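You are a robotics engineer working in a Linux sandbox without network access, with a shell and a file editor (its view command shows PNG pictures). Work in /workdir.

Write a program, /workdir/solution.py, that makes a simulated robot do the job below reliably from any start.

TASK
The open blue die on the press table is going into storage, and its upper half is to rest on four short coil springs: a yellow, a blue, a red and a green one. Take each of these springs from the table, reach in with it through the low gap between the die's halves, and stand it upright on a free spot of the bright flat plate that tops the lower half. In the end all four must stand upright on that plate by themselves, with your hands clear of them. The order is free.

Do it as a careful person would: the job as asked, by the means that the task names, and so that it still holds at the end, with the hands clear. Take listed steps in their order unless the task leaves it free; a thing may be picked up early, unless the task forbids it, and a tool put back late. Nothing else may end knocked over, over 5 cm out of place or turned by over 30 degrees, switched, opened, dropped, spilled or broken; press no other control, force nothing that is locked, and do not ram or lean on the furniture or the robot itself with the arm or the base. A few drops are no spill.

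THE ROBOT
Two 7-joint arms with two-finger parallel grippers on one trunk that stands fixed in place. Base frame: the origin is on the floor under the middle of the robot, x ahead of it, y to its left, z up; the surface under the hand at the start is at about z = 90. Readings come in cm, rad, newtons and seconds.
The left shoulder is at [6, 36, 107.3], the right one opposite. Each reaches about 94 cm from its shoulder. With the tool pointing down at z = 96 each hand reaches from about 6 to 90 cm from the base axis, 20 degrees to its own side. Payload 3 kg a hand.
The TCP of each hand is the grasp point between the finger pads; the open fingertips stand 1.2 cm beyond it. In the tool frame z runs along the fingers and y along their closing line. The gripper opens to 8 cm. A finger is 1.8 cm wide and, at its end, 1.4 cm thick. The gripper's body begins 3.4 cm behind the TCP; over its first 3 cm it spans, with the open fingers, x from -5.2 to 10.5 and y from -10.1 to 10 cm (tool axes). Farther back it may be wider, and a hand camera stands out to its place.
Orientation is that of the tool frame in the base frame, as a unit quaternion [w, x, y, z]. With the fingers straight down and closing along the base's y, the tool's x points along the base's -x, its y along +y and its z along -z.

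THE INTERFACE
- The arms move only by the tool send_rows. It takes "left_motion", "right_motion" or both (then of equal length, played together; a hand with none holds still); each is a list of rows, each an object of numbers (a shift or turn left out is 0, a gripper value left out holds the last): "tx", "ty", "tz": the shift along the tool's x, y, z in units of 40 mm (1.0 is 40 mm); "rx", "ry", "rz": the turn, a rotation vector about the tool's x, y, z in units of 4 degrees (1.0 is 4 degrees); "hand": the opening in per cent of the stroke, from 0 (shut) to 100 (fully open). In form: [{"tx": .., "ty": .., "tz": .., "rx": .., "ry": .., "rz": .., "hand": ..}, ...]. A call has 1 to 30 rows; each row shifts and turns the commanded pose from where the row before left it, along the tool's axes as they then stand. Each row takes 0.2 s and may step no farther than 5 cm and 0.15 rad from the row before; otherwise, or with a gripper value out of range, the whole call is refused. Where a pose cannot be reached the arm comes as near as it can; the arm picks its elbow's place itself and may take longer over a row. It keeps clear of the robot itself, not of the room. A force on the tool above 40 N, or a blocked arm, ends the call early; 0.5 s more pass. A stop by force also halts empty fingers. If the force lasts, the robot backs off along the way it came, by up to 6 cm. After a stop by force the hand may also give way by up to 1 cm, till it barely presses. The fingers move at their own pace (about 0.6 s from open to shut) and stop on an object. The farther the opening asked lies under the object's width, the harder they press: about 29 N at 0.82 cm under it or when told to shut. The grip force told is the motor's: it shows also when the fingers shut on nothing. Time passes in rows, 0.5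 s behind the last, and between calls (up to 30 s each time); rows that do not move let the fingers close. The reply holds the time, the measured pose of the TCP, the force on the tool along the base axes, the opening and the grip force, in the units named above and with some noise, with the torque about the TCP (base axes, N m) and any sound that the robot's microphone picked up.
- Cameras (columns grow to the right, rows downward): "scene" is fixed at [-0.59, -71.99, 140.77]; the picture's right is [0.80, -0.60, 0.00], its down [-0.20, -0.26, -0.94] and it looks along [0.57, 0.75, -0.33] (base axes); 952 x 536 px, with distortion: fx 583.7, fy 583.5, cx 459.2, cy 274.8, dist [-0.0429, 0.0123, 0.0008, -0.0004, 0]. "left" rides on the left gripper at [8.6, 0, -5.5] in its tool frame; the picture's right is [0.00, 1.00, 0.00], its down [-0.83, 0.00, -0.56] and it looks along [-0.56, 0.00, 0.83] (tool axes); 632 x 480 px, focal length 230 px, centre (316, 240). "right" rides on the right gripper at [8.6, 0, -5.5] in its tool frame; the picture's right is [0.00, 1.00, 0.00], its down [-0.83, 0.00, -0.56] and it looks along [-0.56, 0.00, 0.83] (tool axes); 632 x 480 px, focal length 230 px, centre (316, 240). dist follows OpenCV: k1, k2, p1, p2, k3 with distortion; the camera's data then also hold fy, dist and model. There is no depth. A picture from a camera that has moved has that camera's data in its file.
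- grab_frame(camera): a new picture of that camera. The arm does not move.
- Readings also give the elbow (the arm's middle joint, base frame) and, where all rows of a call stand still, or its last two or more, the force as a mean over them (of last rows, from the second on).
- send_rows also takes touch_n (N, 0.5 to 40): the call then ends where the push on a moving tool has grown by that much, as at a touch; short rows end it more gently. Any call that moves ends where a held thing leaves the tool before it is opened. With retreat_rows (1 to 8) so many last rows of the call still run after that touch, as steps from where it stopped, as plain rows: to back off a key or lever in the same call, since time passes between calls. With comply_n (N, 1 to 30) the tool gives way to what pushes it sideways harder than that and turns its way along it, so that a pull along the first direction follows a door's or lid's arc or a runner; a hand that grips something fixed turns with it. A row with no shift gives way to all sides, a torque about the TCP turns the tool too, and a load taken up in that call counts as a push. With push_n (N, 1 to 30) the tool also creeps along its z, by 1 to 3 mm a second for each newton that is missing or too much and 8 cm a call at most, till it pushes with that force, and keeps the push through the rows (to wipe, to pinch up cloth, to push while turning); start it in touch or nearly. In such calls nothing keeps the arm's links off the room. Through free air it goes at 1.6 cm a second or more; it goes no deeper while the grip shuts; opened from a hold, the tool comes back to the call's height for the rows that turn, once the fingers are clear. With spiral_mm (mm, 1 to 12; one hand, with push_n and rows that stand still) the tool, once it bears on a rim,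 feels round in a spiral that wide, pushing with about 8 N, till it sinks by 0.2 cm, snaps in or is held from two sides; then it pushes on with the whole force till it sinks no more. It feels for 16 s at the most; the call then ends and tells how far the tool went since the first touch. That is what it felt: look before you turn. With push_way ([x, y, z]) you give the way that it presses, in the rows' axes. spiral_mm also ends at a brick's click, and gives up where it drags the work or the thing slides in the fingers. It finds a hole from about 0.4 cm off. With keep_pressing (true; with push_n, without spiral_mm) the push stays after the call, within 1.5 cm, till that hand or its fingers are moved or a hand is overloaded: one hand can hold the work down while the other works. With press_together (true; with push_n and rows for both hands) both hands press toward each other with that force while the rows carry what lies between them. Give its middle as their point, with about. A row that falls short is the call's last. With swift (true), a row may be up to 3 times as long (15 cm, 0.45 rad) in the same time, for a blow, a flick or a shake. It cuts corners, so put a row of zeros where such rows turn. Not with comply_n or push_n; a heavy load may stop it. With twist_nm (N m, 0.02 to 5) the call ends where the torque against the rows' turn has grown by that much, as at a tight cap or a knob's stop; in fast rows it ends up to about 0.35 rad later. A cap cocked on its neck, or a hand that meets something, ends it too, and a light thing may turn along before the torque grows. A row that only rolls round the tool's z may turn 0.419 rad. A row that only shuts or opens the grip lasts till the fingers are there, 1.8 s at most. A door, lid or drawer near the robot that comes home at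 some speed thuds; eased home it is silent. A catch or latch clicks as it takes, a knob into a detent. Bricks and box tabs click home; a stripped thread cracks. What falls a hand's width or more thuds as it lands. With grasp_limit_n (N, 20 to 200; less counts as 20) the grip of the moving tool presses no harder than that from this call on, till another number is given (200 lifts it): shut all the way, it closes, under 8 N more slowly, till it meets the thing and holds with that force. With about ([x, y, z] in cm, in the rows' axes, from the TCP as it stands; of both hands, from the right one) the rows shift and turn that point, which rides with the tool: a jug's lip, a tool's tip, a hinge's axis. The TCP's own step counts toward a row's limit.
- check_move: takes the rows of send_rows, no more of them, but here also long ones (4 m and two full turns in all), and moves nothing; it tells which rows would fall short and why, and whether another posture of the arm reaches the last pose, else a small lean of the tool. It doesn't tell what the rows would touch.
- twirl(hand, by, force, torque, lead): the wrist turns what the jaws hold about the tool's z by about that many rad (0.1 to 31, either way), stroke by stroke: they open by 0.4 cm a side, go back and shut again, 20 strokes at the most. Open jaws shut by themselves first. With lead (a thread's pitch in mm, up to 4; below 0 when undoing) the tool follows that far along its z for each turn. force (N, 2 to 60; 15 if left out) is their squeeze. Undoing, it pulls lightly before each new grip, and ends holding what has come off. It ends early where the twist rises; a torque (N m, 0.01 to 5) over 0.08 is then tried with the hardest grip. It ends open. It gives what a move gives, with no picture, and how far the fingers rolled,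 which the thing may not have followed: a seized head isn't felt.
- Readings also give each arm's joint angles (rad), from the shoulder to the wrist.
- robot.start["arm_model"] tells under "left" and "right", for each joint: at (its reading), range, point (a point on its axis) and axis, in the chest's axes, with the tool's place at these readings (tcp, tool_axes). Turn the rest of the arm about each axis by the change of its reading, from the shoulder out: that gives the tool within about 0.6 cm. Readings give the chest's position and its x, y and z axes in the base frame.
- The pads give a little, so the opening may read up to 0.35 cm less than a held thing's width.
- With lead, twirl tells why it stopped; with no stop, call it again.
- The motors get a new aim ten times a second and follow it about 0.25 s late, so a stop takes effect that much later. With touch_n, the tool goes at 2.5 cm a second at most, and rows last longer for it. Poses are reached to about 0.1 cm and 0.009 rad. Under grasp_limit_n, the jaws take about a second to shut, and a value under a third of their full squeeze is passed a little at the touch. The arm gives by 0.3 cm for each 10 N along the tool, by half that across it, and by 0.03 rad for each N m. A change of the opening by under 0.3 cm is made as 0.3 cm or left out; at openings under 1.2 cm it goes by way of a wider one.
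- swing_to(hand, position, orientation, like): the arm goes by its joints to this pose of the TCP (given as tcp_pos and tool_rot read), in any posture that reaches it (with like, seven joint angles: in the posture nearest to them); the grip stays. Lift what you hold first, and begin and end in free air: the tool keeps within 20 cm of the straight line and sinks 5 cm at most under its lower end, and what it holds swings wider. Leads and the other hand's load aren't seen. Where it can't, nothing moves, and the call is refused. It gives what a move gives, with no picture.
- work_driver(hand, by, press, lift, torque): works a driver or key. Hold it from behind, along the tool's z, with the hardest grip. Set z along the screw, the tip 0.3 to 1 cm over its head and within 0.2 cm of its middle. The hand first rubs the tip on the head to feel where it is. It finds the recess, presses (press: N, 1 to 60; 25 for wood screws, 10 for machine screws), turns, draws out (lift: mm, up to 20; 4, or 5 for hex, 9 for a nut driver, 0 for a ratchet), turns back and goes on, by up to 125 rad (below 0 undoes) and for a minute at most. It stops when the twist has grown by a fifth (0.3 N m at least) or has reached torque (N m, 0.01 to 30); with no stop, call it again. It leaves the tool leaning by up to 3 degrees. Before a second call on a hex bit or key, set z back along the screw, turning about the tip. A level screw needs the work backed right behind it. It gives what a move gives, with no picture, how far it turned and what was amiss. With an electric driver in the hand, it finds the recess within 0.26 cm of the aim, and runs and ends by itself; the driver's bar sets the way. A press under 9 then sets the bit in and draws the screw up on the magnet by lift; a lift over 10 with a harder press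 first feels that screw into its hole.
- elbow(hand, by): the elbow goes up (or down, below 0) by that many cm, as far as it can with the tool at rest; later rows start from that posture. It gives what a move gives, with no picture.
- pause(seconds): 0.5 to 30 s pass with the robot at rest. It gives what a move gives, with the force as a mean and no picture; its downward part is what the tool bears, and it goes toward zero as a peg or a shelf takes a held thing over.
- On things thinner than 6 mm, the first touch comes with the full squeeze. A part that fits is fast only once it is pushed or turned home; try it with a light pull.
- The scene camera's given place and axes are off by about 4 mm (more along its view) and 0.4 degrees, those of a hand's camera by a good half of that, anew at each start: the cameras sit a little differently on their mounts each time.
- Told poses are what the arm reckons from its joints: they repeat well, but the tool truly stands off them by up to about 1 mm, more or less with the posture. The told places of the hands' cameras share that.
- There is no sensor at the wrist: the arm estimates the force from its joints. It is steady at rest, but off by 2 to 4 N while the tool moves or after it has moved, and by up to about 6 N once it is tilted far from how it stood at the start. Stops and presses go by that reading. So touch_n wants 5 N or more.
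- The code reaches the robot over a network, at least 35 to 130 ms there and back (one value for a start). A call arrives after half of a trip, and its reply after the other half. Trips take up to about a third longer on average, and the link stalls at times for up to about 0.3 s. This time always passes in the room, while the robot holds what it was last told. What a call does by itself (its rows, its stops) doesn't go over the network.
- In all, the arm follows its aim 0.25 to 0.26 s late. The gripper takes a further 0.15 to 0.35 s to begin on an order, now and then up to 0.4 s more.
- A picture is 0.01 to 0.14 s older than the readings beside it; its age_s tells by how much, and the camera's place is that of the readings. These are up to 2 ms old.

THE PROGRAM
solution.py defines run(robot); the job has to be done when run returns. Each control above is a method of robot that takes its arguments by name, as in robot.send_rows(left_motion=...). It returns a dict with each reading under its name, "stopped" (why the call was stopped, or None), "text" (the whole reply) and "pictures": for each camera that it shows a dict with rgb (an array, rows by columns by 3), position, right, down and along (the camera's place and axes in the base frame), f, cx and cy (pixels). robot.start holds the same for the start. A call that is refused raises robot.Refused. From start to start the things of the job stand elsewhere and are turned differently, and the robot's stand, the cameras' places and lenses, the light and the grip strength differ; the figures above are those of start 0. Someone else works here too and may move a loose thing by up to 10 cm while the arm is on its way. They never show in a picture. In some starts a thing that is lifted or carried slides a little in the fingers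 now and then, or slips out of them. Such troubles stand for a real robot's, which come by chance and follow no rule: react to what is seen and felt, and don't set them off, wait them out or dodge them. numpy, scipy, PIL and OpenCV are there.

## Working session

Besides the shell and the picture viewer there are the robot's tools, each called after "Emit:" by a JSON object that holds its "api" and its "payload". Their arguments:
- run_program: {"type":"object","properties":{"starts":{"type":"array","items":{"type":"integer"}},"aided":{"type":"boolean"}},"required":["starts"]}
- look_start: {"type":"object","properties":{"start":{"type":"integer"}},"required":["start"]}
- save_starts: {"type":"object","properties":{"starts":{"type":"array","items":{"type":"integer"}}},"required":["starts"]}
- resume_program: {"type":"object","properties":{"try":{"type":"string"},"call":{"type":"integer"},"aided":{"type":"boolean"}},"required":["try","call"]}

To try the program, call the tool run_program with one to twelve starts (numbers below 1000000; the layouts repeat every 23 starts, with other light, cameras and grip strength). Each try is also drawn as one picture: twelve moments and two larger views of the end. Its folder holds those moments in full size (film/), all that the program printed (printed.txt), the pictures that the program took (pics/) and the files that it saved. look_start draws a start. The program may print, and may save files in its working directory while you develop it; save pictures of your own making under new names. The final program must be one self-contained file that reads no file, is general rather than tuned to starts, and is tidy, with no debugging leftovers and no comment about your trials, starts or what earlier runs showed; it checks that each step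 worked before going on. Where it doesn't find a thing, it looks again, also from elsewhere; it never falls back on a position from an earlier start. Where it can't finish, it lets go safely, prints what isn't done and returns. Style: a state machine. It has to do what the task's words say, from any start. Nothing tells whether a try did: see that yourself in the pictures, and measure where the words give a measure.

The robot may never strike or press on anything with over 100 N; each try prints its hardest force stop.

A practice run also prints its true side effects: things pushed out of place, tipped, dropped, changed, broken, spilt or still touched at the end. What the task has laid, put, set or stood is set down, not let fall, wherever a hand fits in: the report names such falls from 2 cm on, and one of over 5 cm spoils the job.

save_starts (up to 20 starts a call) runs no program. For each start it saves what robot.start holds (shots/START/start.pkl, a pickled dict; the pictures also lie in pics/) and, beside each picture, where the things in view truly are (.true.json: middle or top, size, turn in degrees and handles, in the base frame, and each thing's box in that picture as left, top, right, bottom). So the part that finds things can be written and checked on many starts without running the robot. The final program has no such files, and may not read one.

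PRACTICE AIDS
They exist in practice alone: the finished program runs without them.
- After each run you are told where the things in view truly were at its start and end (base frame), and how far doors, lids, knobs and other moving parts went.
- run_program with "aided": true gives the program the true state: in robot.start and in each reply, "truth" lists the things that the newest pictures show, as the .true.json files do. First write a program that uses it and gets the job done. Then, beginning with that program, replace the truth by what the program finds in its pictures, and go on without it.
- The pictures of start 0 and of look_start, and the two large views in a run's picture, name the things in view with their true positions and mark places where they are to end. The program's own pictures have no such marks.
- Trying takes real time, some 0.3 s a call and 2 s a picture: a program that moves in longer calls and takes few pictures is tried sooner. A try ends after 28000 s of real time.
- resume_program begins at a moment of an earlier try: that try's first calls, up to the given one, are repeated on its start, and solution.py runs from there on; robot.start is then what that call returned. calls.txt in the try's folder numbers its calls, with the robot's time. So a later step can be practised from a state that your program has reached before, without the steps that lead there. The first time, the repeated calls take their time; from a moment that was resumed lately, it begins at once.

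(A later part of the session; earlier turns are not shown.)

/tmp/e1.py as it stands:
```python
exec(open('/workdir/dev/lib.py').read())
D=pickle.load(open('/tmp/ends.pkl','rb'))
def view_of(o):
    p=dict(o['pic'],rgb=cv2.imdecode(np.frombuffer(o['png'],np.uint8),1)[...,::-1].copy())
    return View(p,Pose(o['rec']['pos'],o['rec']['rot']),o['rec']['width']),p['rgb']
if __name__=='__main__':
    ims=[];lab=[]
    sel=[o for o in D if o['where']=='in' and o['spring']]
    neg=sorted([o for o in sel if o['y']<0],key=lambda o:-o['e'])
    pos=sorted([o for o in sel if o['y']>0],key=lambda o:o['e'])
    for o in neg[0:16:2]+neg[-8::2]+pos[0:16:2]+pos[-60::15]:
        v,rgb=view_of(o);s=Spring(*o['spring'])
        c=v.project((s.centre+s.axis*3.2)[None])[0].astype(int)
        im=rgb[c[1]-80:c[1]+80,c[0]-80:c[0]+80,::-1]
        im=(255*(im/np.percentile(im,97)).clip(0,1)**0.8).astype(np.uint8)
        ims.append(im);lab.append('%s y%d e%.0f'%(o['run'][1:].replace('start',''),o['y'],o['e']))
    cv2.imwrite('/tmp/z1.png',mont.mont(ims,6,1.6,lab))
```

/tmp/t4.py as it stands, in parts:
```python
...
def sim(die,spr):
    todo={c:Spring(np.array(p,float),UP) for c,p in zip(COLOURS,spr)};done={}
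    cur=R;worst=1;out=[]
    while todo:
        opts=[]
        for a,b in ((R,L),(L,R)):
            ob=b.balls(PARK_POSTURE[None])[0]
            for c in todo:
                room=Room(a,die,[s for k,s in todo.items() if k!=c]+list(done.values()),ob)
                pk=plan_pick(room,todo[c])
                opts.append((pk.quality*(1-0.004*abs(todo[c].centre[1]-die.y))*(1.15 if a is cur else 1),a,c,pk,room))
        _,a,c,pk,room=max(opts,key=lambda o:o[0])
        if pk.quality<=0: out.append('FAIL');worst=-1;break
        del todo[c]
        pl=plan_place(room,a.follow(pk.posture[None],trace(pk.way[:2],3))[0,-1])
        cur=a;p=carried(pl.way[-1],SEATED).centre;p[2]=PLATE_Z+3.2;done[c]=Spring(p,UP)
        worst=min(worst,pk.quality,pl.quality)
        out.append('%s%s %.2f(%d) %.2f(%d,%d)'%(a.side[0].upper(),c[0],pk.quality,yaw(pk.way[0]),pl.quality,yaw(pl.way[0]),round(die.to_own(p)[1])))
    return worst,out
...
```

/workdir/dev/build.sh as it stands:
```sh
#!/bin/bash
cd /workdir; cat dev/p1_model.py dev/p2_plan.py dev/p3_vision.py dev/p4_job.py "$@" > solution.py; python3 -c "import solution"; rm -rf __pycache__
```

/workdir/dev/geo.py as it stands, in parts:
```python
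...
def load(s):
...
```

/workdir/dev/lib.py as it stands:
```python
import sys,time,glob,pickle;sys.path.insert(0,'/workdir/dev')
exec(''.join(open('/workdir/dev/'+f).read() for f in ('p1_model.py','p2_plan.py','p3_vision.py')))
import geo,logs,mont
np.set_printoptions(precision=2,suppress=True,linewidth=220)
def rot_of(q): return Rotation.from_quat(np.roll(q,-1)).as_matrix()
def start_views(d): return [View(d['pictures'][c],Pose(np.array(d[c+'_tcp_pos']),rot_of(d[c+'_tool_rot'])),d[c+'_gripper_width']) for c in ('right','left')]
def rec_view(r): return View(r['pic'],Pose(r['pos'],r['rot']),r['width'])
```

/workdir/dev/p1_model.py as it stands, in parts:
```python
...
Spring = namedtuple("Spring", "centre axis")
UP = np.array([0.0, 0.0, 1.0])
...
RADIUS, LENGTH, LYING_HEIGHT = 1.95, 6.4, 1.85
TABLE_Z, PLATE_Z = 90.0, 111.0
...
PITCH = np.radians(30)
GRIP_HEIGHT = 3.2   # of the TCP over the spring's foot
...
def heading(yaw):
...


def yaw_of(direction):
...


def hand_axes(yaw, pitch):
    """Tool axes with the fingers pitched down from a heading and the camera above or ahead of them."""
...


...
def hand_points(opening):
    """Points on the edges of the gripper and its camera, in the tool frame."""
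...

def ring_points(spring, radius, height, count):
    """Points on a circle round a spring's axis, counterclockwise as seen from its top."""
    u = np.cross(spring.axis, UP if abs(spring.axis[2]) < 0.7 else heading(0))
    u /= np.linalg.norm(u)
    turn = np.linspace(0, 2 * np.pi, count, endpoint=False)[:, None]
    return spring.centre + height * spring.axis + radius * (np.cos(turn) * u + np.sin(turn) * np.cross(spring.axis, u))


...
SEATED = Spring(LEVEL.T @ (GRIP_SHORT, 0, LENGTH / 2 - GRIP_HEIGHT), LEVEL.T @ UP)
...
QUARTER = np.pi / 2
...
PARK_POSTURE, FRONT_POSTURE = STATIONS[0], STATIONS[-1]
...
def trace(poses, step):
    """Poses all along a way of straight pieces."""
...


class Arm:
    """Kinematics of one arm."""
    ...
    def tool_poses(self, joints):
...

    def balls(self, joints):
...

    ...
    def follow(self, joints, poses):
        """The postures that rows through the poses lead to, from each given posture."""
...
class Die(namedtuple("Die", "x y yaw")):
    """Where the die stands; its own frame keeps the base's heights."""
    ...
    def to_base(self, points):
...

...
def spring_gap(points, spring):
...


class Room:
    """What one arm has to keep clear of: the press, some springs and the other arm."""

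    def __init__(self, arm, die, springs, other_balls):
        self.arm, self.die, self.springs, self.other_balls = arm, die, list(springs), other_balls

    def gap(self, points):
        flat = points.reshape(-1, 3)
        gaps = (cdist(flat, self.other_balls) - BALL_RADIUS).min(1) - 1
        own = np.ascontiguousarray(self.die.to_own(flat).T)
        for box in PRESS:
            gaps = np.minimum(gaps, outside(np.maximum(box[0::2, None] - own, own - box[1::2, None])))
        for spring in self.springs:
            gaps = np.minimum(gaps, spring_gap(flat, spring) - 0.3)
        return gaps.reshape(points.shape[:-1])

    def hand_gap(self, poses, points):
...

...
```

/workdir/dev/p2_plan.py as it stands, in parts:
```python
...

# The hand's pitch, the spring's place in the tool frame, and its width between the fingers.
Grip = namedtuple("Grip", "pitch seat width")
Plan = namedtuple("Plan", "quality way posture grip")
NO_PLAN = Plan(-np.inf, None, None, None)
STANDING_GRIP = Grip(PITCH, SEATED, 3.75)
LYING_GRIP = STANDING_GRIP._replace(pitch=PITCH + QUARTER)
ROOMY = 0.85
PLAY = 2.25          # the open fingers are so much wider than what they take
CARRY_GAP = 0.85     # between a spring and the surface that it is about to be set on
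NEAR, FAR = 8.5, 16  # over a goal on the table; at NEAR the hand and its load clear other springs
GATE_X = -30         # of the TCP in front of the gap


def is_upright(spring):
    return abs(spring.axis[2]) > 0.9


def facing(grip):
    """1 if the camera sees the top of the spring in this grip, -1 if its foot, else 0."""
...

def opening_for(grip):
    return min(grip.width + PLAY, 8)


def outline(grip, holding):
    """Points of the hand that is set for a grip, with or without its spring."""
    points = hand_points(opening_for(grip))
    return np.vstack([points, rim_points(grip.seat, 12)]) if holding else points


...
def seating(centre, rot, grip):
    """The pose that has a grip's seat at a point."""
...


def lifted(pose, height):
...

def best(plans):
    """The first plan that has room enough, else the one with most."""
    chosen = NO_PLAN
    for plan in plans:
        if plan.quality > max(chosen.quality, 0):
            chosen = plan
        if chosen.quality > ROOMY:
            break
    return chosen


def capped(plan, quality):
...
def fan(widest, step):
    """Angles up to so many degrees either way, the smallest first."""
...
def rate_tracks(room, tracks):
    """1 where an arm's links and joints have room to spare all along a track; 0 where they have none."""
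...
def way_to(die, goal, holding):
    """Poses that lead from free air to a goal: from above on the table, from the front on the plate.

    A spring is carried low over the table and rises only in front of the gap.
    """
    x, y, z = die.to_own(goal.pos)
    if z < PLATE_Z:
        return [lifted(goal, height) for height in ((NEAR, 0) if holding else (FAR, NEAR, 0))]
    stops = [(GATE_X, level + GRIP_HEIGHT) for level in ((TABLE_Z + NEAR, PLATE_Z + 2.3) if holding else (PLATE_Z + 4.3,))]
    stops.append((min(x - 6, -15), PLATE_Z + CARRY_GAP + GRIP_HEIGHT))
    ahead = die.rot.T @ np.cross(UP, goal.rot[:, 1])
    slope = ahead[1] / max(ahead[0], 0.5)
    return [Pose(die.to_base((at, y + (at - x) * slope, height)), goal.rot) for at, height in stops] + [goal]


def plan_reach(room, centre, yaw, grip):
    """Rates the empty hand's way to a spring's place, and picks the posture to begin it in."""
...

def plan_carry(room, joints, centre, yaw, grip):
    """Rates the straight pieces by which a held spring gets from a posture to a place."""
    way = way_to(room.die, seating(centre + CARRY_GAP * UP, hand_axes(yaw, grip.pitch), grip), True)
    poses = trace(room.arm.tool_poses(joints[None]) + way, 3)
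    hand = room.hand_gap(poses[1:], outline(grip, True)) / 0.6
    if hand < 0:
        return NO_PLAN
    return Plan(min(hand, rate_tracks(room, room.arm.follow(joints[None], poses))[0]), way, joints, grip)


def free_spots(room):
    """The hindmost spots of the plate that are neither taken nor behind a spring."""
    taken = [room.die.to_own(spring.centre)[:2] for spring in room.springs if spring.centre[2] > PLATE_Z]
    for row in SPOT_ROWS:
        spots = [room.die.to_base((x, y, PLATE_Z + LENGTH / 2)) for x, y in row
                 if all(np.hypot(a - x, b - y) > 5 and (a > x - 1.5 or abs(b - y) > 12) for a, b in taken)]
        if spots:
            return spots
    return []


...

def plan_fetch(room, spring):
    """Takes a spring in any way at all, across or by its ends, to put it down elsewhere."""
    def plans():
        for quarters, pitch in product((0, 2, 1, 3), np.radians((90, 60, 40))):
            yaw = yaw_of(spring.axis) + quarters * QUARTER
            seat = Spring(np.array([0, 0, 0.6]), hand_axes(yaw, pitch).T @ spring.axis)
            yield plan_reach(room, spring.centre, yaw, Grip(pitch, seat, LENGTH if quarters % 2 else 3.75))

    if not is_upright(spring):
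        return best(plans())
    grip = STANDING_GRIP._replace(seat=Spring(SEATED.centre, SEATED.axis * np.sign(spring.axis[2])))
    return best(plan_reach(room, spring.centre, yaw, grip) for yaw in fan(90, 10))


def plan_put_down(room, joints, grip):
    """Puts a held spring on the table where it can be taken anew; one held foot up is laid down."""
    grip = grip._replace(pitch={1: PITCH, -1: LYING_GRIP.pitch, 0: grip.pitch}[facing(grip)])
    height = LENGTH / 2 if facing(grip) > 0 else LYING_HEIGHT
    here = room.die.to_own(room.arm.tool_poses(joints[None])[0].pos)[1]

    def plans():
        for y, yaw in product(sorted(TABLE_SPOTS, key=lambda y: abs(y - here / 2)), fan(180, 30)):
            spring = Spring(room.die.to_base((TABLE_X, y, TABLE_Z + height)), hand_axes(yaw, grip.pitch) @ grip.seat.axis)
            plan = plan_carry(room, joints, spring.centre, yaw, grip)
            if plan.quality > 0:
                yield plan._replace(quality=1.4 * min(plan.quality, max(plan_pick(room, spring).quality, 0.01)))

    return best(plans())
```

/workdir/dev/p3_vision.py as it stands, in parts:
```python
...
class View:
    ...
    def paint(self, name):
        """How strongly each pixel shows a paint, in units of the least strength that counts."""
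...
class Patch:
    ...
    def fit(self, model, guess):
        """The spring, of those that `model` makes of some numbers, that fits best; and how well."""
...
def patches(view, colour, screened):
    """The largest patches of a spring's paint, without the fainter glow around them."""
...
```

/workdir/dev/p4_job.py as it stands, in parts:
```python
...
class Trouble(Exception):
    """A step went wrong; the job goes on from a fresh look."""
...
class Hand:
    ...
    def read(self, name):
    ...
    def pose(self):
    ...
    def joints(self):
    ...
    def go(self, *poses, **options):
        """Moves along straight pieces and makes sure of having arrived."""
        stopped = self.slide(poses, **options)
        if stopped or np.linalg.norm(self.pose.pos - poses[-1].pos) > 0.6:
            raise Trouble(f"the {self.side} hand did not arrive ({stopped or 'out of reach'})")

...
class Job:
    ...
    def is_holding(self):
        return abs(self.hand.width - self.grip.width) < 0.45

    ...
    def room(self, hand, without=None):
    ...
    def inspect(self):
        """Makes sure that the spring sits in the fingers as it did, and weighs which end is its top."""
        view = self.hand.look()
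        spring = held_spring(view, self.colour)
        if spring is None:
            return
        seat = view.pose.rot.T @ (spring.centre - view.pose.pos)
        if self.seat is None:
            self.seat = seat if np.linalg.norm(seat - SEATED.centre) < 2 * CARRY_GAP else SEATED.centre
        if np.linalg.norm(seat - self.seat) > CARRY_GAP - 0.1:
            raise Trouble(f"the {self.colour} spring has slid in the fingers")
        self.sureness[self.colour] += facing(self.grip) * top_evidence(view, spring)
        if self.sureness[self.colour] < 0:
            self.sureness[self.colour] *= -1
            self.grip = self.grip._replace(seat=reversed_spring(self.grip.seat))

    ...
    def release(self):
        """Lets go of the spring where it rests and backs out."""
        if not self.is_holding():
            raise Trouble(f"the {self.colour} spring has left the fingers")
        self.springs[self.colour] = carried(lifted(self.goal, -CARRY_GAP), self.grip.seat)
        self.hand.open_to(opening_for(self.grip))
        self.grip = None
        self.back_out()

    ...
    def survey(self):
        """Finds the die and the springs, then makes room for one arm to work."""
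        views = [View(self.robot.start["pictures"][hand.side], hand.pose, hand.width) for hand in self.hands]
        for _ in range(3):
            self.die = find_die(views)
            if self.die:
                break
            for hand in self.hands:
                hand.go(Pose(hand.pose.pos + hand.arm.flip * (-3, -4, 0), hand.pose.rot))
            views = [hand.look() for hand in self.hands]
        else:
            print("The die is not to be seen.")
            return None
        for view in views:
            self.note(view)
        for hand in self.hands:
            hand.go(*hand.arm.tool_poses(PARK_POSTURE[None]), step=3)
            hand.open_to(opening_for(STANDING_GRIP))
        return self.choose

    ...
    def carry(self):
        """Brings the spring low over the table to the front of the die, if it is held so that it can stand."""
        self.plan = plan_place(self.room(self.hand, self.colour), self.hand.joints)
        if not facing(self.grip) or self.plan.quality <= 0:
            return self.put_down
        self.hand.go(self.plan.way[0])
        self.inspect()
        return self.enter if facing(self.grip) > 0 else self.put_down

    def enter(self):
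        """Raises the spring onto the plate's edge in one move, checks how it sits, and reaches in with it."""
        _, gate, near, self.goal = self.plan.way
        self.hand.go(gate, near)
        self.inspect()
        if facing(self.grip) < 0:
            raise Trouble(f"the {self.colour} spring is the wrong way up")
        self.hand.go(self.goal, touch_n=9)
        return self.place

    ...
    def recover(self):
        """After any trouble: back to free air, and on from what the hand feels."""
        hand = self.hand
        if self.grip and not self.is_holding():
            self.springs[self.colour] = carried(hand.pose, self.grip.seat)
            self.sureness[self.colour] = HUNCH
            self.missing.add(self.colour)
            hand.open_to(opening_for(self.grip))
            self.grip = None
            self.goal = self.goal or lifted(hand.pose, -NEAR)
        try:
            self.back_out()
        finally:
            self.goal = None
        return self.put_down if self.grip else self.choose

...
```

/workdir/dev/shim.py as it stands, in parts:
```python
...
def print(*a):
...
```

```bash
cd /workdir && cp dev/p2_plan.py dev/p2_v3.py && python3 - <<'EOF'
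p='/workdir/dev/p2_plan.py';s=open(p).read()
def rep(a,b):
    global s
    assert s.count(a)==1,a
    s=s.replace(a,b)
rep('''# The hand's pitch, the spring's place in the tool frame, and its width between the fingers.
Grip = namedtuple("Grip", "pitch seat width")''','''# The hand's pitch, the spring's place in the tool frame, and how wide the fingers open for it.
Grip = namedtuple("Grip", "pitch seat opening")''')
rep("Grip(PITCH, SEATED, 3.75)","Grip(PITCH, SEATED, 6.0)")
rep("PLAY = 2.25          # the open fingers are so much wider than what they take\n","")
a=s.index("CARRY_GAP = ");b=s.index("def is_upright")
s=s[:a]+'''CARRY_GAP = 0.85             # between a spring and the surface that it is about to be set on
LOW, NEAR, FAR = 3, 8.5, 16  # over a goal on the table; at NEAR the hand and its load clear other springs
GATE_X = -30                 # of the TCP in front of the gap


'''+s[b:]
rep('''def opening_for(grip):
    return min(grip.width + PLAY, 8)


''','')
rep("hand_points(opening_for(grip))","hand_points(grip.opening)")
rep('''def best(plans):''','''def at_height(pose, height):
    """The pose that has a standing spring's foot so high over the table."""
    return lifted(pose, TABLE_Z + GRIP_HEIGHT + height - pose.pos[2])


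def best(plans):''')
rep("((NEAR, 0) if holding","((LOW, 0) if holding")
a=s.index("def plan_carry");b=s.index("def free_spots")
s=s[:a]+'''def plan_carry(room, joints, centre, yaw, grip):
    """Rates the straight pieces by which a held spring gets from a posture to a place, as low as there is room."""
    here, points = room.arm.tool_poses(joints[None])[0], outline(grip, True)
    first, *rest = way_to(room.die, seating(centre + CARRY_GAP * UP, hand_axes(yaw, grip.pitch), grip), True)
    plan = NO_PLAN
    for height in (LOW, (LOW + NEAR) / 2, NEAR):
        across = [at_height(here, height), at_height(first, height)]
        if height < NEAR and room.hand_gap(trace(across, 2), points) < 1.2:
            continue
        poses = trace([here] + across + rest, 3)
        quality = room.hand_gap(poses[1:], points) / 0.6
        if quality > 0:
            quality = min(quality, rate_tracks(room, room.arm.follow(joints[None], poses))[0])
        plan = Plan(quality, across + rest, joints, grip)
        if quality > 0.6:
            break
    return plan


'''+s[b:]
a=s.index("def plan_fetch");b=s.index("def plan_put_down")
s=s[:a]+'''def plan_fetch(room, spring):
    """Takes a spring in any way at all, to put it down elsewhere.

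    A lying one may be taken off its middle, by its ends, or askew: the closing fingers turn it straight.
    """
    def plans():
        for skew, quarters, pitch, shift in product(fan(30, 15), (0, 2, 1, 3), np.radians((90, 60, 45, 35)), (0, 1, 2)):
            by_ends, straight = quarters % 2, yaw_of(spring.axis) + quarters * QUARTER
            yaw = straight + (skew / 3 if by_ends else skew)
            offset = shift * (0.5 * heading(yaw) - 0.75 * UP if by_ends else 1.1 * heading(straight))
            seat = Spring(hand_axes(yaw, pitch).T @ offset + (0, 0, 0.6), hand_axes(straight, pitch).T @ spring.axis)
            plan = plan_reach(room, spring.centre, yaw, Grip(pitch, seat, 8 if by_ends else 6 + 3.8 * abs(skew)))
            yield capped(plan, 1 - 0.6 * abs(skew))

    if not is_upright(spring):
        return best(plans())
    grip = STANDING_GRIP._replace(seat=Spring(SEATED.centre, SEATED.axis * np.sign(spring.axis[2])))
    return best(plan_reach(room, spring.centre, yaw, grip) for yaw in fan(90, 10))


'''+s[b:]
open(p,'w').write(s)

p='/workdir/dev/p1_model.py';s=open(p).read()
rep('''            gaps = np.minimum(gaps, spring_gap(flat, spring) - 0.3)
''','''            gap = spring_gap(flat, spring) - 0.3
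            gaps = np.minimum(gaps, gap if is_upright(spring) else np.maximum(gap, 0.03 + 0.012 * gap))
''')
rep('''    """What one arm has to keep clear of: the press, some springs and the other arm."""
''','''    """What one arm has to keep clear of: the press, some springs and the other arm.

    A lying spring may be nudged where there is no other way.
    """
''')
rep('''def ring_points(''','''def is_upright(spring):
    return abs(spring.axis[2]) > 0.9


def ring_points(''')
open(p,'w').write(s)
p='/workdir/dev/p2_plan.py';s=open(p).read()
rep('''def is_upright(spring):
    return abs(spring.axis[2]) > 0.9


''','')
open(p,'w').write(s)

p='/workdir/dev/p4_job.py';s=open(p).read()
rep("return abs(self.hand.width - self.grip.width) < 0.45","return 1.7 * RADIUS < self.hand.width < self.grip.opening - 0.5")
s=s.replace("opening_for(self.grip)","self.grip.opening").replace("opening_for(STANDING_GRIP)","STANDING_GRIP.opening").replace("opening_for(grip)","grip.opening")
rep("self.hand.go(self.plan.way[0])\n        self.inspect()","self.hand.go(*self.plan.way[:2])\n        self.inspect()")
rep("_, gate, near, self.goal = self.plan.way","gate, near, self.goal = self.plan.way[2:]")
rep("        hand.go(self.plan.way[0])\n","        hand.go(*self.plan.way[:2])\n")
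rep("self.goal = self.goal or lifted(hand.pose, -NEAR)","self.goal = self.goal or at_height(hand.pose, 0)")
open(p,'w').write(s)
EOF
sed -i 's/trace(pk.way\[:2\],3)/trace([pk.way[0],lifted(pk.way[-1],LOW)],3)/; s/(%d,%d).%(a.side/(%d,%d) h%.0f'"'"'%(a.side/; s/round(die.to_own(p)\[1\])))/round(die.to_own(p)[1]),pl.way[1].pos[2]-93.2))/' /tmp/t4.py
dev/build.sh dev/shim.py; (python3 /tmp/t4.py 0 12 > /tmp/o1 & python3 /tmp/t4.py 12 23 > /tmp/o2; wait); cat /tmp/o1 /tmp/o2 | cut -c1-150
```

```text
0 0.83 33s Rb 0.89(0) 0.89(0,0) h3 | Rr 0.96(-30) 1.00(-30,-7) h3 | Ry 0.83(-30) 0.83(-30,7) h3 | Rg 0.92(-70) 1.00(-70,0) h3
1 0.84 24s Rb 0.89(0) 0.89(0,0) h6 | Rr 0.88(-20) 0.93(-20,-7) h6 | Ry 0.84(-30) 0.84(-30,7) h6 | Rg 0.94(-50) 1.00(-50,0) h3
2 0.84 28s Rb 0.91(0) 0.91(0,0) h3 | Rr 0.91(-30) 0.96(-30,-7) h3 | Ry 0.84(40) 0.84(40,7) h3 | Rg 0.91(-70) 1.00(-70,0) h3
3 0.85 24s Rb 0.89(0) 0.89(0,0) h3 | Rr 0.93(-50) 1.00(-50,-7) h3 | Ry 0.85(50) 0.85(50,7) h3 | Lg 0.89(-30) 1.00(-30,0) h3
4 0.84 16s Ry 0.90(0) 0.90(0,0) h6 | Rb 0.92(-50) 1.00(-50,-7) h6 | Rr 0.84(-60) 0.84(-60,7) h3 | Rg 0.91(-70) 1.00(-70,0) h3
5 0.87 49s Rr 0.87(-20) 0.87(-20,0) h8 | Rb 0.95(0) 1.00(0,-7) h3 | Ry 0.87(0) 0.88(0,7) h3 | Rg 0.92(-70) 1.00(-70,0) h3
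6 0.84 36s Rr 0.86(0) 0.86(0,0) h6 | Rb 0.93(0) 1.00(0,-7) h3 | Ry 0.84(-20) 0.84(-20,7) h3 | Rg 0.93(-60) 1.00(-60,0) h3
7 0.83 23s Rb 0.90(0) 0.90(0,0) h3 | Rr 0.96(-20) 1.00(-20,-7) h3 | Ry 0.83(50) 0.83(50,7) h3 | Rg 0.92(-60) 1.00(-60,0) h3
8 0.84 29s Rb 0.89(0) 0.89(0,0) h6 | Rr 0.94(-40) 1.00(-40,-7) h6 | Rg 0.84(-70) 0.84(-70,7) h3 | Ry 0.90(20) 1.00(20,0) h3
9 0.84 36s Rr 0.88(-20) 0.88(-20,0) h8 | Rb 0.93(0) 1.00(0,-7) h3 | Rg 0.84(-30) 0.84(-30,7) h3 | Ry 0.87(0) 1.00(0,0) h3
10 0.85 39s Rb 0.89(0) 0.89(0,0) h3 | Rr 0.96(-20) 1.00(-20,-7) h3 | Ry 0.85(20) 0.85(20,7) h3 | Rg 0.94(-50) 1.00(-50,0) h3
11 0.85 27s Rb 0.87(0) 0.87(0,0) h3 | Rr 0.94(-10) 1.00(-10,-7) h3 | Ry 0.85(-20) 0.85(-20,7) h3 | Rg 0.93(-60) 1.00(-60,0) h3
12 0.81 32s Rb 0.89(-10) 0.89(-10,0) h6 | Rr 0.90(-20) 0.95(-20,-7) h3 | Ry 0.84(-20) 0.84(-20,7) h3 | Rg 0.81(-70) 0.89(-70,0) h3
13 0.83 16s Rr 0.89(0) 0.89(0,0) h8 | Rg 0.96(-20) 1.00(-20,-7) h6 | Rb 0.83(10) 0.83(10,7) h3 | Ry 0.90(0) 1.00(0,0) h3
14 0.84 47s Rb 0.84(-10) 0.84(-10,0) h3 | Rr 0.96(-20) 1.00(-20,-7) h3 | Rg 0.85(-40) 0.85(-40,7) h3 | Ry 0.90(0) 1.00(0,0) h3
15 0.85 26s Rr 0.88(0) 0.88(0,0) h6 | Rb 0.86(50) 1.00(50,-7) h6 | Ry 0.85(-20) 0.85(-20,7) h3 | Rg 0.94(-50) 1.00(-50,0) h3
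16 0.82 30s Rb 0.87(-10) 0.89(-10,0) h6 | Ry 0.95(0) 1.00(0,-7) h3 | Rr 0.82(-40) 0.82(-40,7) h3 | Lg 0.86(-10) 1.00(-10,0) h3
17 0.88 31s Rb 0.89(0) 0.89(0,0) h6 | Ry 0.90(0) 1.00(0,-7) h6 | Lr 0.95(0) 1.00(0,7) h3 | Lg 0.88(-20) 1.00(-20,0) h3
18 0.82 25s Rb 0.91(0) 0.91(0,0) h3 | Rr 0.94(-40) 1.00(-40,-7) h3 | Ry 0.82(50) 0.82(50,7) h3 | Rg 0.85(-70) 0.96(-70,0) h3
19 0.88 56s Lb 0.89(20) 0.89(20,0) h6 | Ly 0.92(70) 1.00(70,7) h3 | Lr 0.88(0) 0.88(0,-7) h3 | Lg 0.89(0) 1.00(0,0) h3
20 0.83 24s Rb 0.89(-10) 0.89(-10,0) h6 | Rr 0.96(0) 1.00(0,-7) h3 | Ry 0.83(60) 0.83(60,7) h3 | Rg 0.92(-60) 1.00(-60,0) h3
21 0.85 44s Lr 0.89(10) 0.89(10,0) h6 | Lb 0.95(40) 1.00(40,7) h3 | Lg 0.85(0) 0.85(0,-7) h3 | Ry 0.85(20) 1.00(20,0) h3
22 0.84 26s Rr 0.85(30) 0.85(30,0) h6 | Rg 0.96(-30) 0.99(-30,-7) h3 | Rb 0.84(10) 0.84(10,7) h3 | Ry 0.86(10) 0.99(10,0) h3
```

```bash
cd /workdir && cat > /tmp/t6.py <<'EOF'
exec(open('/workdir/dev/lib.py').read())
R,L=Arm('right'),Arm('left')
die=Die(*eval(sys.argv[1]),0)
def rate(sp):
    out=(-1,None)
    for A,B in((R,L),(L,R)):
        room=Room(A,die,[],B.balls(PARK_POSTURE[None])[0])
        p=plan_fetch(room,sp)
        if p.quality>out[0]: out=(p.quality,p)
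        if out[0]>0.6: break
    return out
t=time.time()
for y in eval(sys.argv[2]):
  for kind in ('touch','lean','onbase'):
    s=''
    for a in (0,20,35,50,65,90,120,150):
        ar=np.radians(a)
        x={'touch':-25.2-3.2*abs(np.cos(ar))-1.85*np.sin(ar)+0.3,'lean':-25.9,'onbase':-24.5}[kind]
        sp=Spring(die.to_base((x,y,93.85 if kind=='onbase' else 91.85)),heading(ar))
        q,p=rate(sp)
        s+=' %4.1f%s'%(q,'     ' if q<0 else '/%2.0f%s%d'%(np.degrees(p.grip.pitch),'e' if abs(p.grip.seat.axis[1])>0.9 else 'a',p.grip.opening))
    print('%3d %-6s'%(y,kind),s,'%.0fs'%(time.time()-t),flush=True)
EOF
(timeout 560 python3 /tmp/t6.py "(78,3)" "(0,14,-25)" > /tmp/o1 & timeout 560 python3 /tmp/t6.py "(88,8)" "(0,18,-35)" > /tmp/o2; wait); cat /tmp/o1; echo; cat /tmp/o2
```

```text
  0 touch    1.0/60a6  0.9/60a6  0.9/45a6  0.8/45a6  0.9/45e8  1.0/45e8  0.8/45e8  0.9/60a6 5s
  0 lean     1.0/45a6  0.8/45a6  0.7/45a7 -1.0       0.5/45e8  1.0/45e8  0.3/35e8  0.7/45a7 11s
  0 onbase   0.9/45a6  0.7/35a6  0.6/35a7 -1.0      -1.0       0.6/35e8 -1.0       0.7/35a7 18s
 14 touch    0.9/60a6  0.9/60a6  0.9/45a6  0.8/45a6  0.9/45e8  0.9/45e8  0.8/45e8  0.9/60a6 23s
 14 lean     0.9/45a6  0.8/45a6  0.7/45a7 -1.0       0.5/45e8  0.9/45e8  0.3/35e8  0.7/45a7 29s
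 14 onbase   0.9/45a6  0.7/35a6  0.6/35a7 -1.0      -1.0       0.6/35e8 -1.0       0.7/35a7 36s
-25 touch    0.7/60a7  0.9/60a6  0.9/60a6  0.8/45e8  0.7/45e8  0.9/45e8  0.9/45e8  0.8/60a6 57s
-25 lean     0.9/45a6  0.8/45a6  0.7/45a7 -1.0       0.5/45e8  0.6/45e8  0.3/35e8  0.7/45a7 68s
-25 onbase   0.9/45a6  0.9/35a6  0.8/35a6  0.7/35a6  0.5/35a7  0.7/35e8  0.8/35e8  0.7/35a7 84s

  0 touch    0.9/60a6  0.9/60a6  0.9/45a6  0.8/45a6  0.9/45e8  0.9/45e8  0.8/45e8  0.9/60a6 5s
  0 lean     0.9/45a6  0.8/45a6  0.7/45a7 -1.0       0.5/45e8  0.9/45e8  0.3/35e8  0.7/45a7 11s
  0 onbase   0.9/45a6  0.7/35a6  0.6/35a7 -1.0      -1.0       0.6/35e8 -1.0       0.7/35a7 18s
 18 touch    0.9/45a6  0.9/60a6  0.9/45a6  0.8/45a6  0.8/35e8  0.9/45e8  0.8/45e8  0.8/35a6 23s
 18 lean     0.9/45a6  0.8/45a6  0.7/45a7 -1.0       0.4/45e8  0.9/35e8  0.3/35e8  0.7/45a7 29s
 18 onbase   0.9/35a6  0.7/35a6  0.6/35a7 -1.0      -1.0       0.6/35e8 -1.0       0.7/35a7 36s
-35 touch    0.9/60a6  0.9/60a6  0.8/60a6  0.8/60e8  0.9/60e8  0.9/60e8  0.8/60e8  0.9/60a6 47s
-35 lean     0.9/60a6  0.8/60a6  0.8/60a6  0.8/60a6  0.7/60a7  0.9/60e8  0.8/60e8  0.8/60e8 58s
-35 onbase   0.9/60a6  0.9/60a6  0.8/60a6  0.8/60a6  0.8/35e8  0.9/60e8  0.8/45e8  0.8/60a6 84s
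```

```bash
cd /workdir && python3 - <<'EOF'
import pickle
D=pickle.load(open('/tmp/ends.pkl','rb'))
for w in ('table','low','gate','in'):
    print(w,sum(o['where']==w for o in D),[(o['run'],o['n'],o['colour']) for o in D if o['where']==w and o['spring'] is None])
EOF
python3 - <<'EOF'
import glob
n=m=0
for d in glob.glob('/workdir/runs/01[12]_*'):
    L=open(d+'/trace.txt').read().split('\n');st=None
    for i,l in enumerate(L):
        if l.startswith('=='): st=l.split()[1]
        if ' look ' in l and st in('take','carry','enter'):
            n+=1
            if 'evidence' not in L[i+1]: m+=1;print(d[-12:],l[:150],'->',L[i+1][:120])
print(n,m)
EOF
```

```text
table 200 [('006_start4', 34, 'blue')]
low 229 []
gate 193 []
in 217 []
/012_start17     41 look right | [53.1  7.4 97.4] t1 IN[ 0.16  0.05 -4.36] | [ 41.3 -32.6  93.2] t0 | [54.9  1.6 91.9] t90 | [48.7 -5.3 91.8] t90 -> ## Trouble: the yellow spring has slid in the fingers.
/012_start12     65 look left | [ 75.5  -3.9 114.2] t0 | [53.2  2.9 97.9] t0 IN[ 0.32  0.04 -3.78] | [ 78.6   3.3 114.2] t0 | [ 75.1  10.3 114.2] t0 -> ## Trouble: the green spring has slid in the fingers.
305 2
```

```bash
cd /workdir && cat > /tmp/e12.py <<'EOF'
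exec(open('/tmp/e1.py').read().replace("__name__=='__main__'","False"))
o=[o for o in D if o['spring'] is None and o['where']=='table'][0]
v,rgb=view_of(o)
pos,rot=v.pose;seat,axis=pos+rot@SEATED.centre,rot@SEATED.axis
for patch in patches(v,'blue',np.zeros(v.tint.shape,bool)):
    e,s=patch.fit(lambda c:Spring(c,axis),seat);print(e,s.centre-seat,patch.area)
pm=np.clip(v.paint('blue')*60,0,255).astype(np.uint8)
cv2.imwrite('/tmp/z1.png',np.hstack([rgb[...,::-1],cv2.cvtColor(pm,cv2.COLOR_GRAY2BGR)]))
errs=[]
for o in D[::3]:
    if o['where']=='lying': continue
    v,rgb=view_of(o);pos,rot=v.pose;seat,axis=pos+rot@SEATED.centre,rot@SEATED.axis
    errs.append(min([p.fit(lambda c:Spring(c,axis),seat)[0] for p in patches(v,o['colour'],np.zeros(v.tint.shape,bool))]+[9]))
print(np.percentile(errs,[50,90,99,100]))
EOF
python3 /tmp/e12.py
```

```text
0.232507053509541 [-0.32 -0.35  0.45] 9413
[0.03 0.04 0.06 0.08]
```

View /tmp/z1.png

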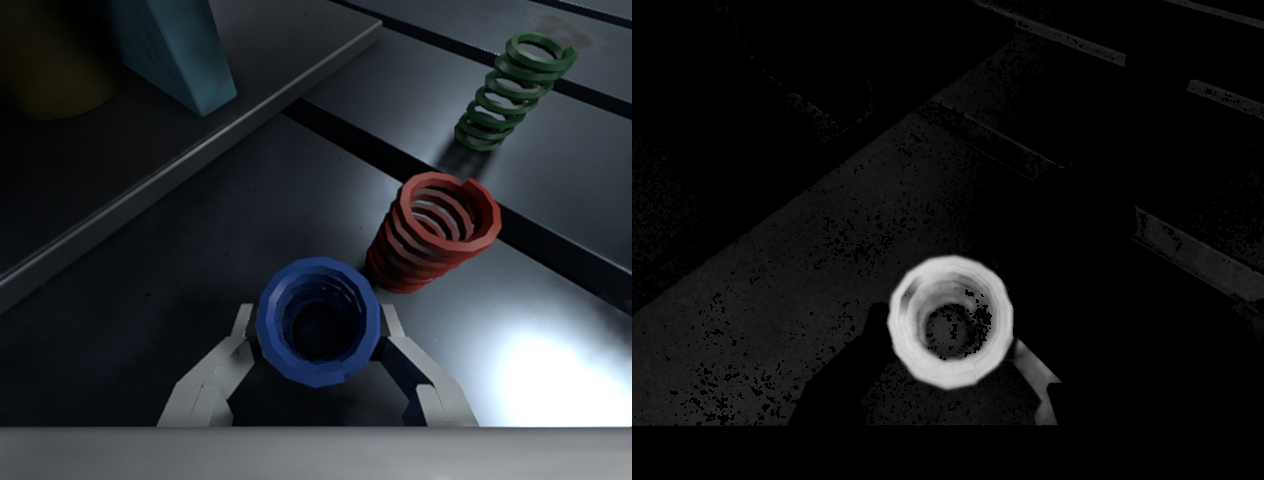

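```bash
cd /workdir && python3 - <<'EOF'
p='/workdir/dev/p4_job.py';s=open(p).read()
def rep(a,b):
    global s
    assert s.count(a)==1,a
    s=s.replace(a,b)
rep('''        if spring is None:
            return
''','''        if spring is None:
            raise Trouble(f"the {self.colour} spring does not sit straight in the fingers")
''')
rep('''            raise Trouble(f"the {self.side} hand did not arrive ({stopped or 'out of reach'})")''','''            raise Trouble(f"the {self.side} hand did not arrive, {(stopped or 'out of reach').split(';')[0]}")''')
open(p,'w').write(s)
EOF
dev/build.sh dev/shim.py
```

```text
(no output)
```

Emit:
{"api": "run_program", "payload": {"starts": [0,2,3,4,8,12,13,15,17,103,107,111], "aided": true}}

```text
start 0: the program ran to its end; ended at 186 s after 74 calls; force stops 0; side effects: none; picture: runs/013_start0/film.png
truly, at the start (base frame, cm): short die spring middle [43.9, 21.8, 93.2], turned 24.0 degrees; die nest top [83.0, 3.0, 111.0], turned -90.0 degrees; short die spring middle [44.3, -29.2, 93.2], turned -148.0 degrees; short die spring middle [42.7, 7.5, 93.2], turned 71.0 degrees; short die spring middle [44.3, -11.0, 93.2], turned 127.0 degrees; die lifter pad middle [83.0, 3.0, 110.4], slid to -0.0 (shut 0.0, open 5.2)
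truly, at the end (base frame, cm): short die spring middle [74.6, 10.2, 114.2], turned -17.0 degrees; short die spring middle [72.4, 3.2, 114.2], turned -157.0 degrees; short die spring middle [78.5, 3.2, 114.2], turned 58.0 degrees; short die spring middle [74.9, -3.8, 114.2], turned 143.0 degrees
truly, parts that move: die lifter pad slides from 0 (shut) to 52 (open) mm: -0 at the start, -0 to -0 on the way, -0 at the end
All four springs stand on the plate.

start 2: the program ran to its end; ended at 187 s after 83 calls; force stops 0; side effects: none; picture: runs/013_start2/film.png
truly, at the start (base frame, cm): short die spring middle [40.2, 29.3, 93.2], turned -87.0 degrees; die nest top [78.0, 3.0, 111.0], turned -90.0 degrees; short die spring middle [40.0, -25.4, 93.2], turned -150.0 degrees; short die spring middle [39.1, 12.0, 93.2], turned 121.0 degrees; short die spring middle [39.9, -10.0, 93.2], turned 103.0 degrees
truly, at the end (base frame, cm): short die spring middle [70.0, 10.7, 114.2], turned -121.0 degrees; die nest top [78.0, 3.0, 111.0], turned -90.0 degrees; short die spring middle [67.6, 3.7, 114.2], turned -66.0 degrees; short die spring middle [74.0, 3.8, 114.2], turned 109.0 degrees; short die spring middle [70.3, -3.3, 114.2], turned 115.0 degrees
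truly, parts that move: die lifter pad slides from 0 (shut) to 52 (open) mm: -0 at the start, -0 to -0 on the way, -0 at the end
Trouble: the green spring has slid in the fingers.
All four springs stand on the plate.

start 3: the program ran to its end; ended at 175 s after 75 calls; force stops 0; side effects: none; picture: runs/013_start3/film.png
truly, at the start (base frame, cm): short die spring middle [38.3, 25.5, 93.2], turned 117.0 degrees; die nest top [78.0, -2.0, 111.0], turned -90.0 degrees; short die spring middle [37.8, -30.8, 93.2], turned -157.0 degrees; short die spring middle [39.5, 3.8, 93.2], turned -112.0 degrees; short die spring middle [38.2, -15.3, 93.2], turned 27.0 degrees
truly, at the end (base frame, cm): short die spring middle [70.5, 4.9, 114.2], turned 83.0 degrees; die nest top [78.0, -2.0, 111.0], turned -90.0 degrees; short die spring middle [68.2, -2.2, 114.2], turned -126.0 degrees; short die spring middle [74.2, -2.2, 114.2], turned -117.0 degrees; short die spring middle [70.7, -9.2, 114.2], turned 58.0 degrees
truly, parts that move: die lifter pad slides from 0 (shut) to 52 (open) mm: -0 at the start, -0 to -0 on the way, -0 at the end
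All four springs stand on the plate.

start 4: the program ran to its end; ended at 231 s after 103 calls; force stops 0; side effects: none; picture: runs/013_start4/film.png
truly, at the start (base frame, cm): short die spring middle [39.0, 8.4, 93.2], turned -109.0 degrees; die nest top [78.0, 3.0, 111.0], turned -90.0 degrees; short die spring middle [39.0, -25.1, 93.2], turned -143.0 degrees; short die spring middle [39.5, -4.9, 93.2], turned 159.0 degrees; short die spring middle [38.3, -11.1, 93.2], turned -91.0 degrees
truly, at the end (base frame, cm): short die spring middle [73.5, 2.9, 114.2], turned -117.0 degrees; die nest top [78.0, 3.0, 111.0], turned -90.0 degrees; short die spring middle [69.9, 9.9, 114.2], turned -117.0 degrees; short die spring middle [69.8, -4.1, 114.2], turned -161.0 degrees; short die spring middle [67.6, 2.9, 114.2], turned -112.0 degrees
truly, parts that move: die lifter pad slides from 0 (shut) to 52 (open) mm: -0 at the start, -0 to -0 on the way, -0 at the end
Trouble: the red spring has slid in the fingers.
Trouble: the red spring has slid in the fingers.
All four springs stand on the plate.

start 8: the program ran to its end; ended at 201 s after 89 calls; force stops 0; side effects: none; picture: runs/013_start8/film.png
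truly, at the start (base frame, cm): short die spring middle [39.4, 26.0, 93.2], turned -48.0 degrees; die nest top [78.0, -2.0, 111.0], turned -90.0 degrees; short die spring middle [38.8, -16.9, 93.2], turned 150.0 degrees; short die spring middle [40.2, 5.9, 93.2], turned -5.0 degrees; short die spring middle [39.8, -10.1, 93.2], turned -98.0 degrees
truly, at the end (base frame, cm): short die spring middle [67.9, -2.1, 114.2], turned -112.0 degrees; die nest top [78.0, -2.0, 111.0], turned -90.0 degrees; short die spring middle [70.1, -9.1, 114.2], turned -173.0 degrees; short die spring middle [73.6, -2.0, 114.2], turned -15.0 degrees; short die spring middle [70.3, 4.9, 114.2], turned -54.0 degrees
truly, parts that move: die lifter pad slides from 0 (shut) to 52 (open) mm: -0 at the start, -0 to -0 on the way, -0 at the end
Trouble: the right hand did not arrive, stopped in row 12 (right hand): the held thing left the tool.
All four springs stand on the plate.

start 12: the program ran to its end; ended at 356 s after 151 calls; force stops 0; side effects: spring tipped; spring is still touched; spring was dropped, not set down; short die spring was let fall 19 cm into its place; picture: runs/013_start12/film.png
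truly, at the start (base frame, cm): short die spring middle [43.4, 22.3, 93.2], turned 29.0 degrees; die nest top [83.0, 3.0, 111.0], turned -90.0 degrees; short die spring middle [41.9, -29.0, 93.2], turned -7.0 degrees; short die spring middle [42.9, 0.1, 93.2], turned 77.0 degrees; short die spring middle [42.2, -7.9, 93.2], turned 43.0 degrees
truly, at the end (base frame, cm): short die spring middle [14.4, 3.2, 75.8], turned 90.0 degrees; die nest top [83.0, 3.0, 111.0], turned -90.0 degrees; short die spring middle [75.4, -3.7, 114.2], turned -36.0 degrees; short die spring middle [78.7, 3.3, 114.2], turned 78.0 degrees; short die spring middle [75.1, 10.4, 114.2], turned 51.0 degrees
truly, parts that move: die lifter pad slides from 0 (shut) to 52 (open) mm: -0 at the start, -0 to -0 on the way, -0 at the end
Trouble: the right hand did not arrive, stopped in row 12 (right hand): the held thing left the tool.
Trouble: the red spring has slid in the fingers.
Trouble: the right hand did not arrive, stopped in row 12 (right hand): the held thing left the tool.
Not on the plate: yellow.

start 13: the program ran to its end; ended at 158 s after 71 calls; force stops 0; side effects: none; picture: runs/013_start13/film.png
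truly, at the start (base frame, cm): short die spring middle [45.0, 22.0, 93.2], turned 135.0 degrees; die nest top [83.0, 3.0, 111.0], turned -90.0 degrees; short die spring middle [44.6, -8.1, 93.2], turned -27.0 degrees; short die spring middle [45.6, 13.9, 93.2], turned -152.0 degrees; short die spring middle [43.7, 6.7, 93.2], turned -166.0 degrees; die lifter pad middle [83.0, 3.0, 110.4], slid to -0.0 (shut 0.0, open 5.2)
truly, at the end (base frame, cm): short die spring middle [72.5, 2.9, 114.2], turned 136.0 degrees; die nest top [83.0, 3.0, 111.0], turned -90.0 degrees; short die spring middle [75.1, -4.0, 114.2], turned -22.0 degrees; short die spring middle [75.0, 10.0, 114.2], turned -145.0 degrees; short die spring middle [78.5, 3.0, 114.2], turned -174.0 degrees
truly, parts that move: die lifter pad slides from 0 (shut) to 52 (open) mm: -0 at the start, -0 to -0 on the way, -0 at the end
All four springs stand on the plate.

start 15: the program ran to its end; ended at 207 s after 87 calls; force stops 0; side effects: none; picture: runs/013_start15/film.png
truly, at the start (base frame, cm): short die spring middle [43.0, 26.2, 93.2], turned -90.0 degrees; die nest top [83.0, 8.0, 111.0], turned -90.0 degrees; short die spring middle [44.0, -17.7, 93.2], turned 167.0 degrees; short die spring middle [43.6, 20.0, 93.2], turned 103.0 degrees; short die spring middle [41.8, 3.5, 93.2], turned 159.0 degrees
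truly, at the end (base frame, cm): short die spring middle [75.5, 1.1, 114.2], turned -65.0 degrees; die nest top [83.0, 8.0, 111.0], turned -90.0 degrees; short die spring middle [79.0, 8.1, 114.2], turned -154.0 degrees; short die spring middle [75.4, 15.3, 114.2], turned 137.0 degrees; short die spring middle [72.8, 8.0, 114.2], turned -23.0 degrees
truly, parts that move: die lifter pad slides from 0 (shut) to 52 (open) mm: -0 at the start, -0 to -0 on the way, -0 at the end
Trouble: the right hand did not arrive, stopped in row 10 (right hand): the held thing left the tool.
All four springs stand on the plate.

start 17: the program ran to its end; ended at 257 s after 111 calls; force stops 0; side effects: none; picture: runs/013_start17/film.png
truly, at the start (base frame, cm): short die spring middle [42.1, 22.6, 93.2], turned -122.0 degrees; die nest top [83.0, 3.0, 111.0], turned -90.0 degrees; short die spring middle [41.3, -32.6, 93.2], turned -103.0 degrees; short die spring middle [41.5, -1.2, 93.2], turned 75.0 degrees; short die spring middle [43.0, -8.8, 93.2], turned -90.0 degrees
truly, at the end (base frame, cm): short die spring middle [72.7, 3.0, 114.2], turned -113.0 degrees; short die spring middle [75.3, 9.9, 114.2], turned -65.0 degrees; short die spring middle [78.4, 3.2, 114.2], turned 75.0 degrees; short die spring middle [75.0, -4.0, 114.2], turned -82.0 degrees
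truly, parts that move: die lifter pad slides from 0 (shut) to 52 (open) mm: -0 at the start, -0 to -0 on the way, -0 at the end
Trouble: the right hand did not arrive, stopped in row 7 (right hand): the held thing left the tool.
Trouble: the red spring has slid in the fingers.
All four springs stand on the plate.

start 103: the program ran to its end; ended at 434 s after 193 calls; force stops 0; side effects: none; picture: runs/013_start103/film.png
truly, at the start (base frame, cm): short die spring middle [43.9, 26.6, 93.2], turned 14.0 degrees; die nest top [83.0, 8.0, 111.0], turned -90.0 degrees; short die spring middle [42.3, -21.8, 93.2], turned 80.0 degrees; short die spring middle [43.0, 11.9, 93.2], turned -161.0 degrees; short die spring middle [44.3, -5.7, 93.2], turned -23.0 degrees
truly, at the end (base frame, cm): short die spring middle [75.8, 1.3, 114.2], turned -74.0 degrees; die nest top [83.0, 8.0, 111.0], turned -90.0 degrees; short die spring middle [73.1, 8.2, 114.2], turned 68.0 degrees; short die spring middle [75.6, 15.4, 114.2], turned 122.0 degrees; short die spring middle [78.9, 8.2, 114.2], turned -23.0 degrees
truly, parts that move: die lifter pad slides from 0 (shut) to 52 (open) mm: -0 at the start, -0 to -0 on the way, -0 at the end
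Trouble: the right hand did not arrive, stopped in row 8 (right hand): the held thing left the tool.
Trouble: the blue spring has slid in the fingers.
Trouble: the blue spring has slid in the fingers.
Trouble: the left hand did not arrive, stopped in row 9 (left hand): the held thing left the tool.
Trouble: the left hand did not arrive, stopped in row 8 (left hand): the held thing left the tool.
Trouble: the right hand did not arrive, stopped in row 7 (right hand): the held thing left the tool.
Trouble: the right hand did not arrive, stopped in row 4 (right hand): the held thing left the tool.
Trouble: the right hand did not arrive, stopped in row 5 (right hand): the held thing left the tool.
All four springs stand on the plate.

start 107: the program ran to its end; ended at 280 s after 137 calls; force stops 0; side effects: spring tipped; spring on the floor; picture: runs/013_start107/film.png
truly, at the start (base frame, cm): short die spring middle [43.0, 26.2, 93.2], turned -90.0 degrees; die nest top [83.0, 8.0, 111.0], turned -90.0 degrees; short die spring middle [44.0, -17.7, 93.2], turned 167.0 degrees; short die spring middle [43.6, 20.0, 93.2], turned 103.0 degrees; short die spring middle [41.8, 3.5, 93.2], turned 159.0 degrees
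truly, at the end (base frame, cm): short die spring middle [75.0, 15.3, 114.2], turned -53.0 degrees; die nest top [83.0, 8.0, 111.0], turned -90.0 degrees; short die spring middle [74.7, 1.2, 114.2], turned -175.0 degrees; short die spring middle [24.5, 33.7, 1.8], turned -81.0 degrees; short die spring middle [78.2, 8.2, 114.2], turned 148.0 degrees
truly, parts that move: die lifter pad slides from 0 (shut) to 52 (open) mm: -0 at the start, -0 to -0 on the way, -0 at the end
Trouble: the right hand did not arrive, stopped in row 12 (right hand): the held thing left the tool.
Trouble: the right hand did not arrive, stopped in row 4 (right hand): the held thing left the tool.
Not on the plate: blue.

start 111: the program ran to its end; ended at 237 s after 88 calls; force stops 0; side effects: none; picture: runs/013_start111/film.png
truly, at the start (base frame, cm): short die spring middle [47.8, 30.5, 93.2], turned -109.0 degrees; die nest top [88.0, 8.0, 111.0], turned -90.0 degrees; short die spring middle [49.0, -24.6, 93.2], turned 53.0 degrees; short die spring middle [49.0, 13.2, 93.2], turned -60.0 degrees; short die spring middle [49.1, -6.4, 93.2], turned -142.0 degrees
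truly, at the end (base frame, cm): short die spring middle [80.2, 1.0, 114.2], turned -173.0 degrees; die nest top [88.0, 8.0, 111.0], turned -90.0 degrees; short die spring middle [77.5, 7.9, 114.2], turned 104.0 degrees; short die spring middle [83.7, 8.0, 114.2], turned -68.0 degrees; short die spring middle [80.1, 15.0, 114.2], turned -130.0 degrees
truly, parts that move: die lifter pad slides from 0 (shut) to 52 (open) mm: -0 at the start, -0 to -0 on the way, -0 at the end
Trouble: the yellow spring has slid in the fingers.
All four springs stand on the plate.
```

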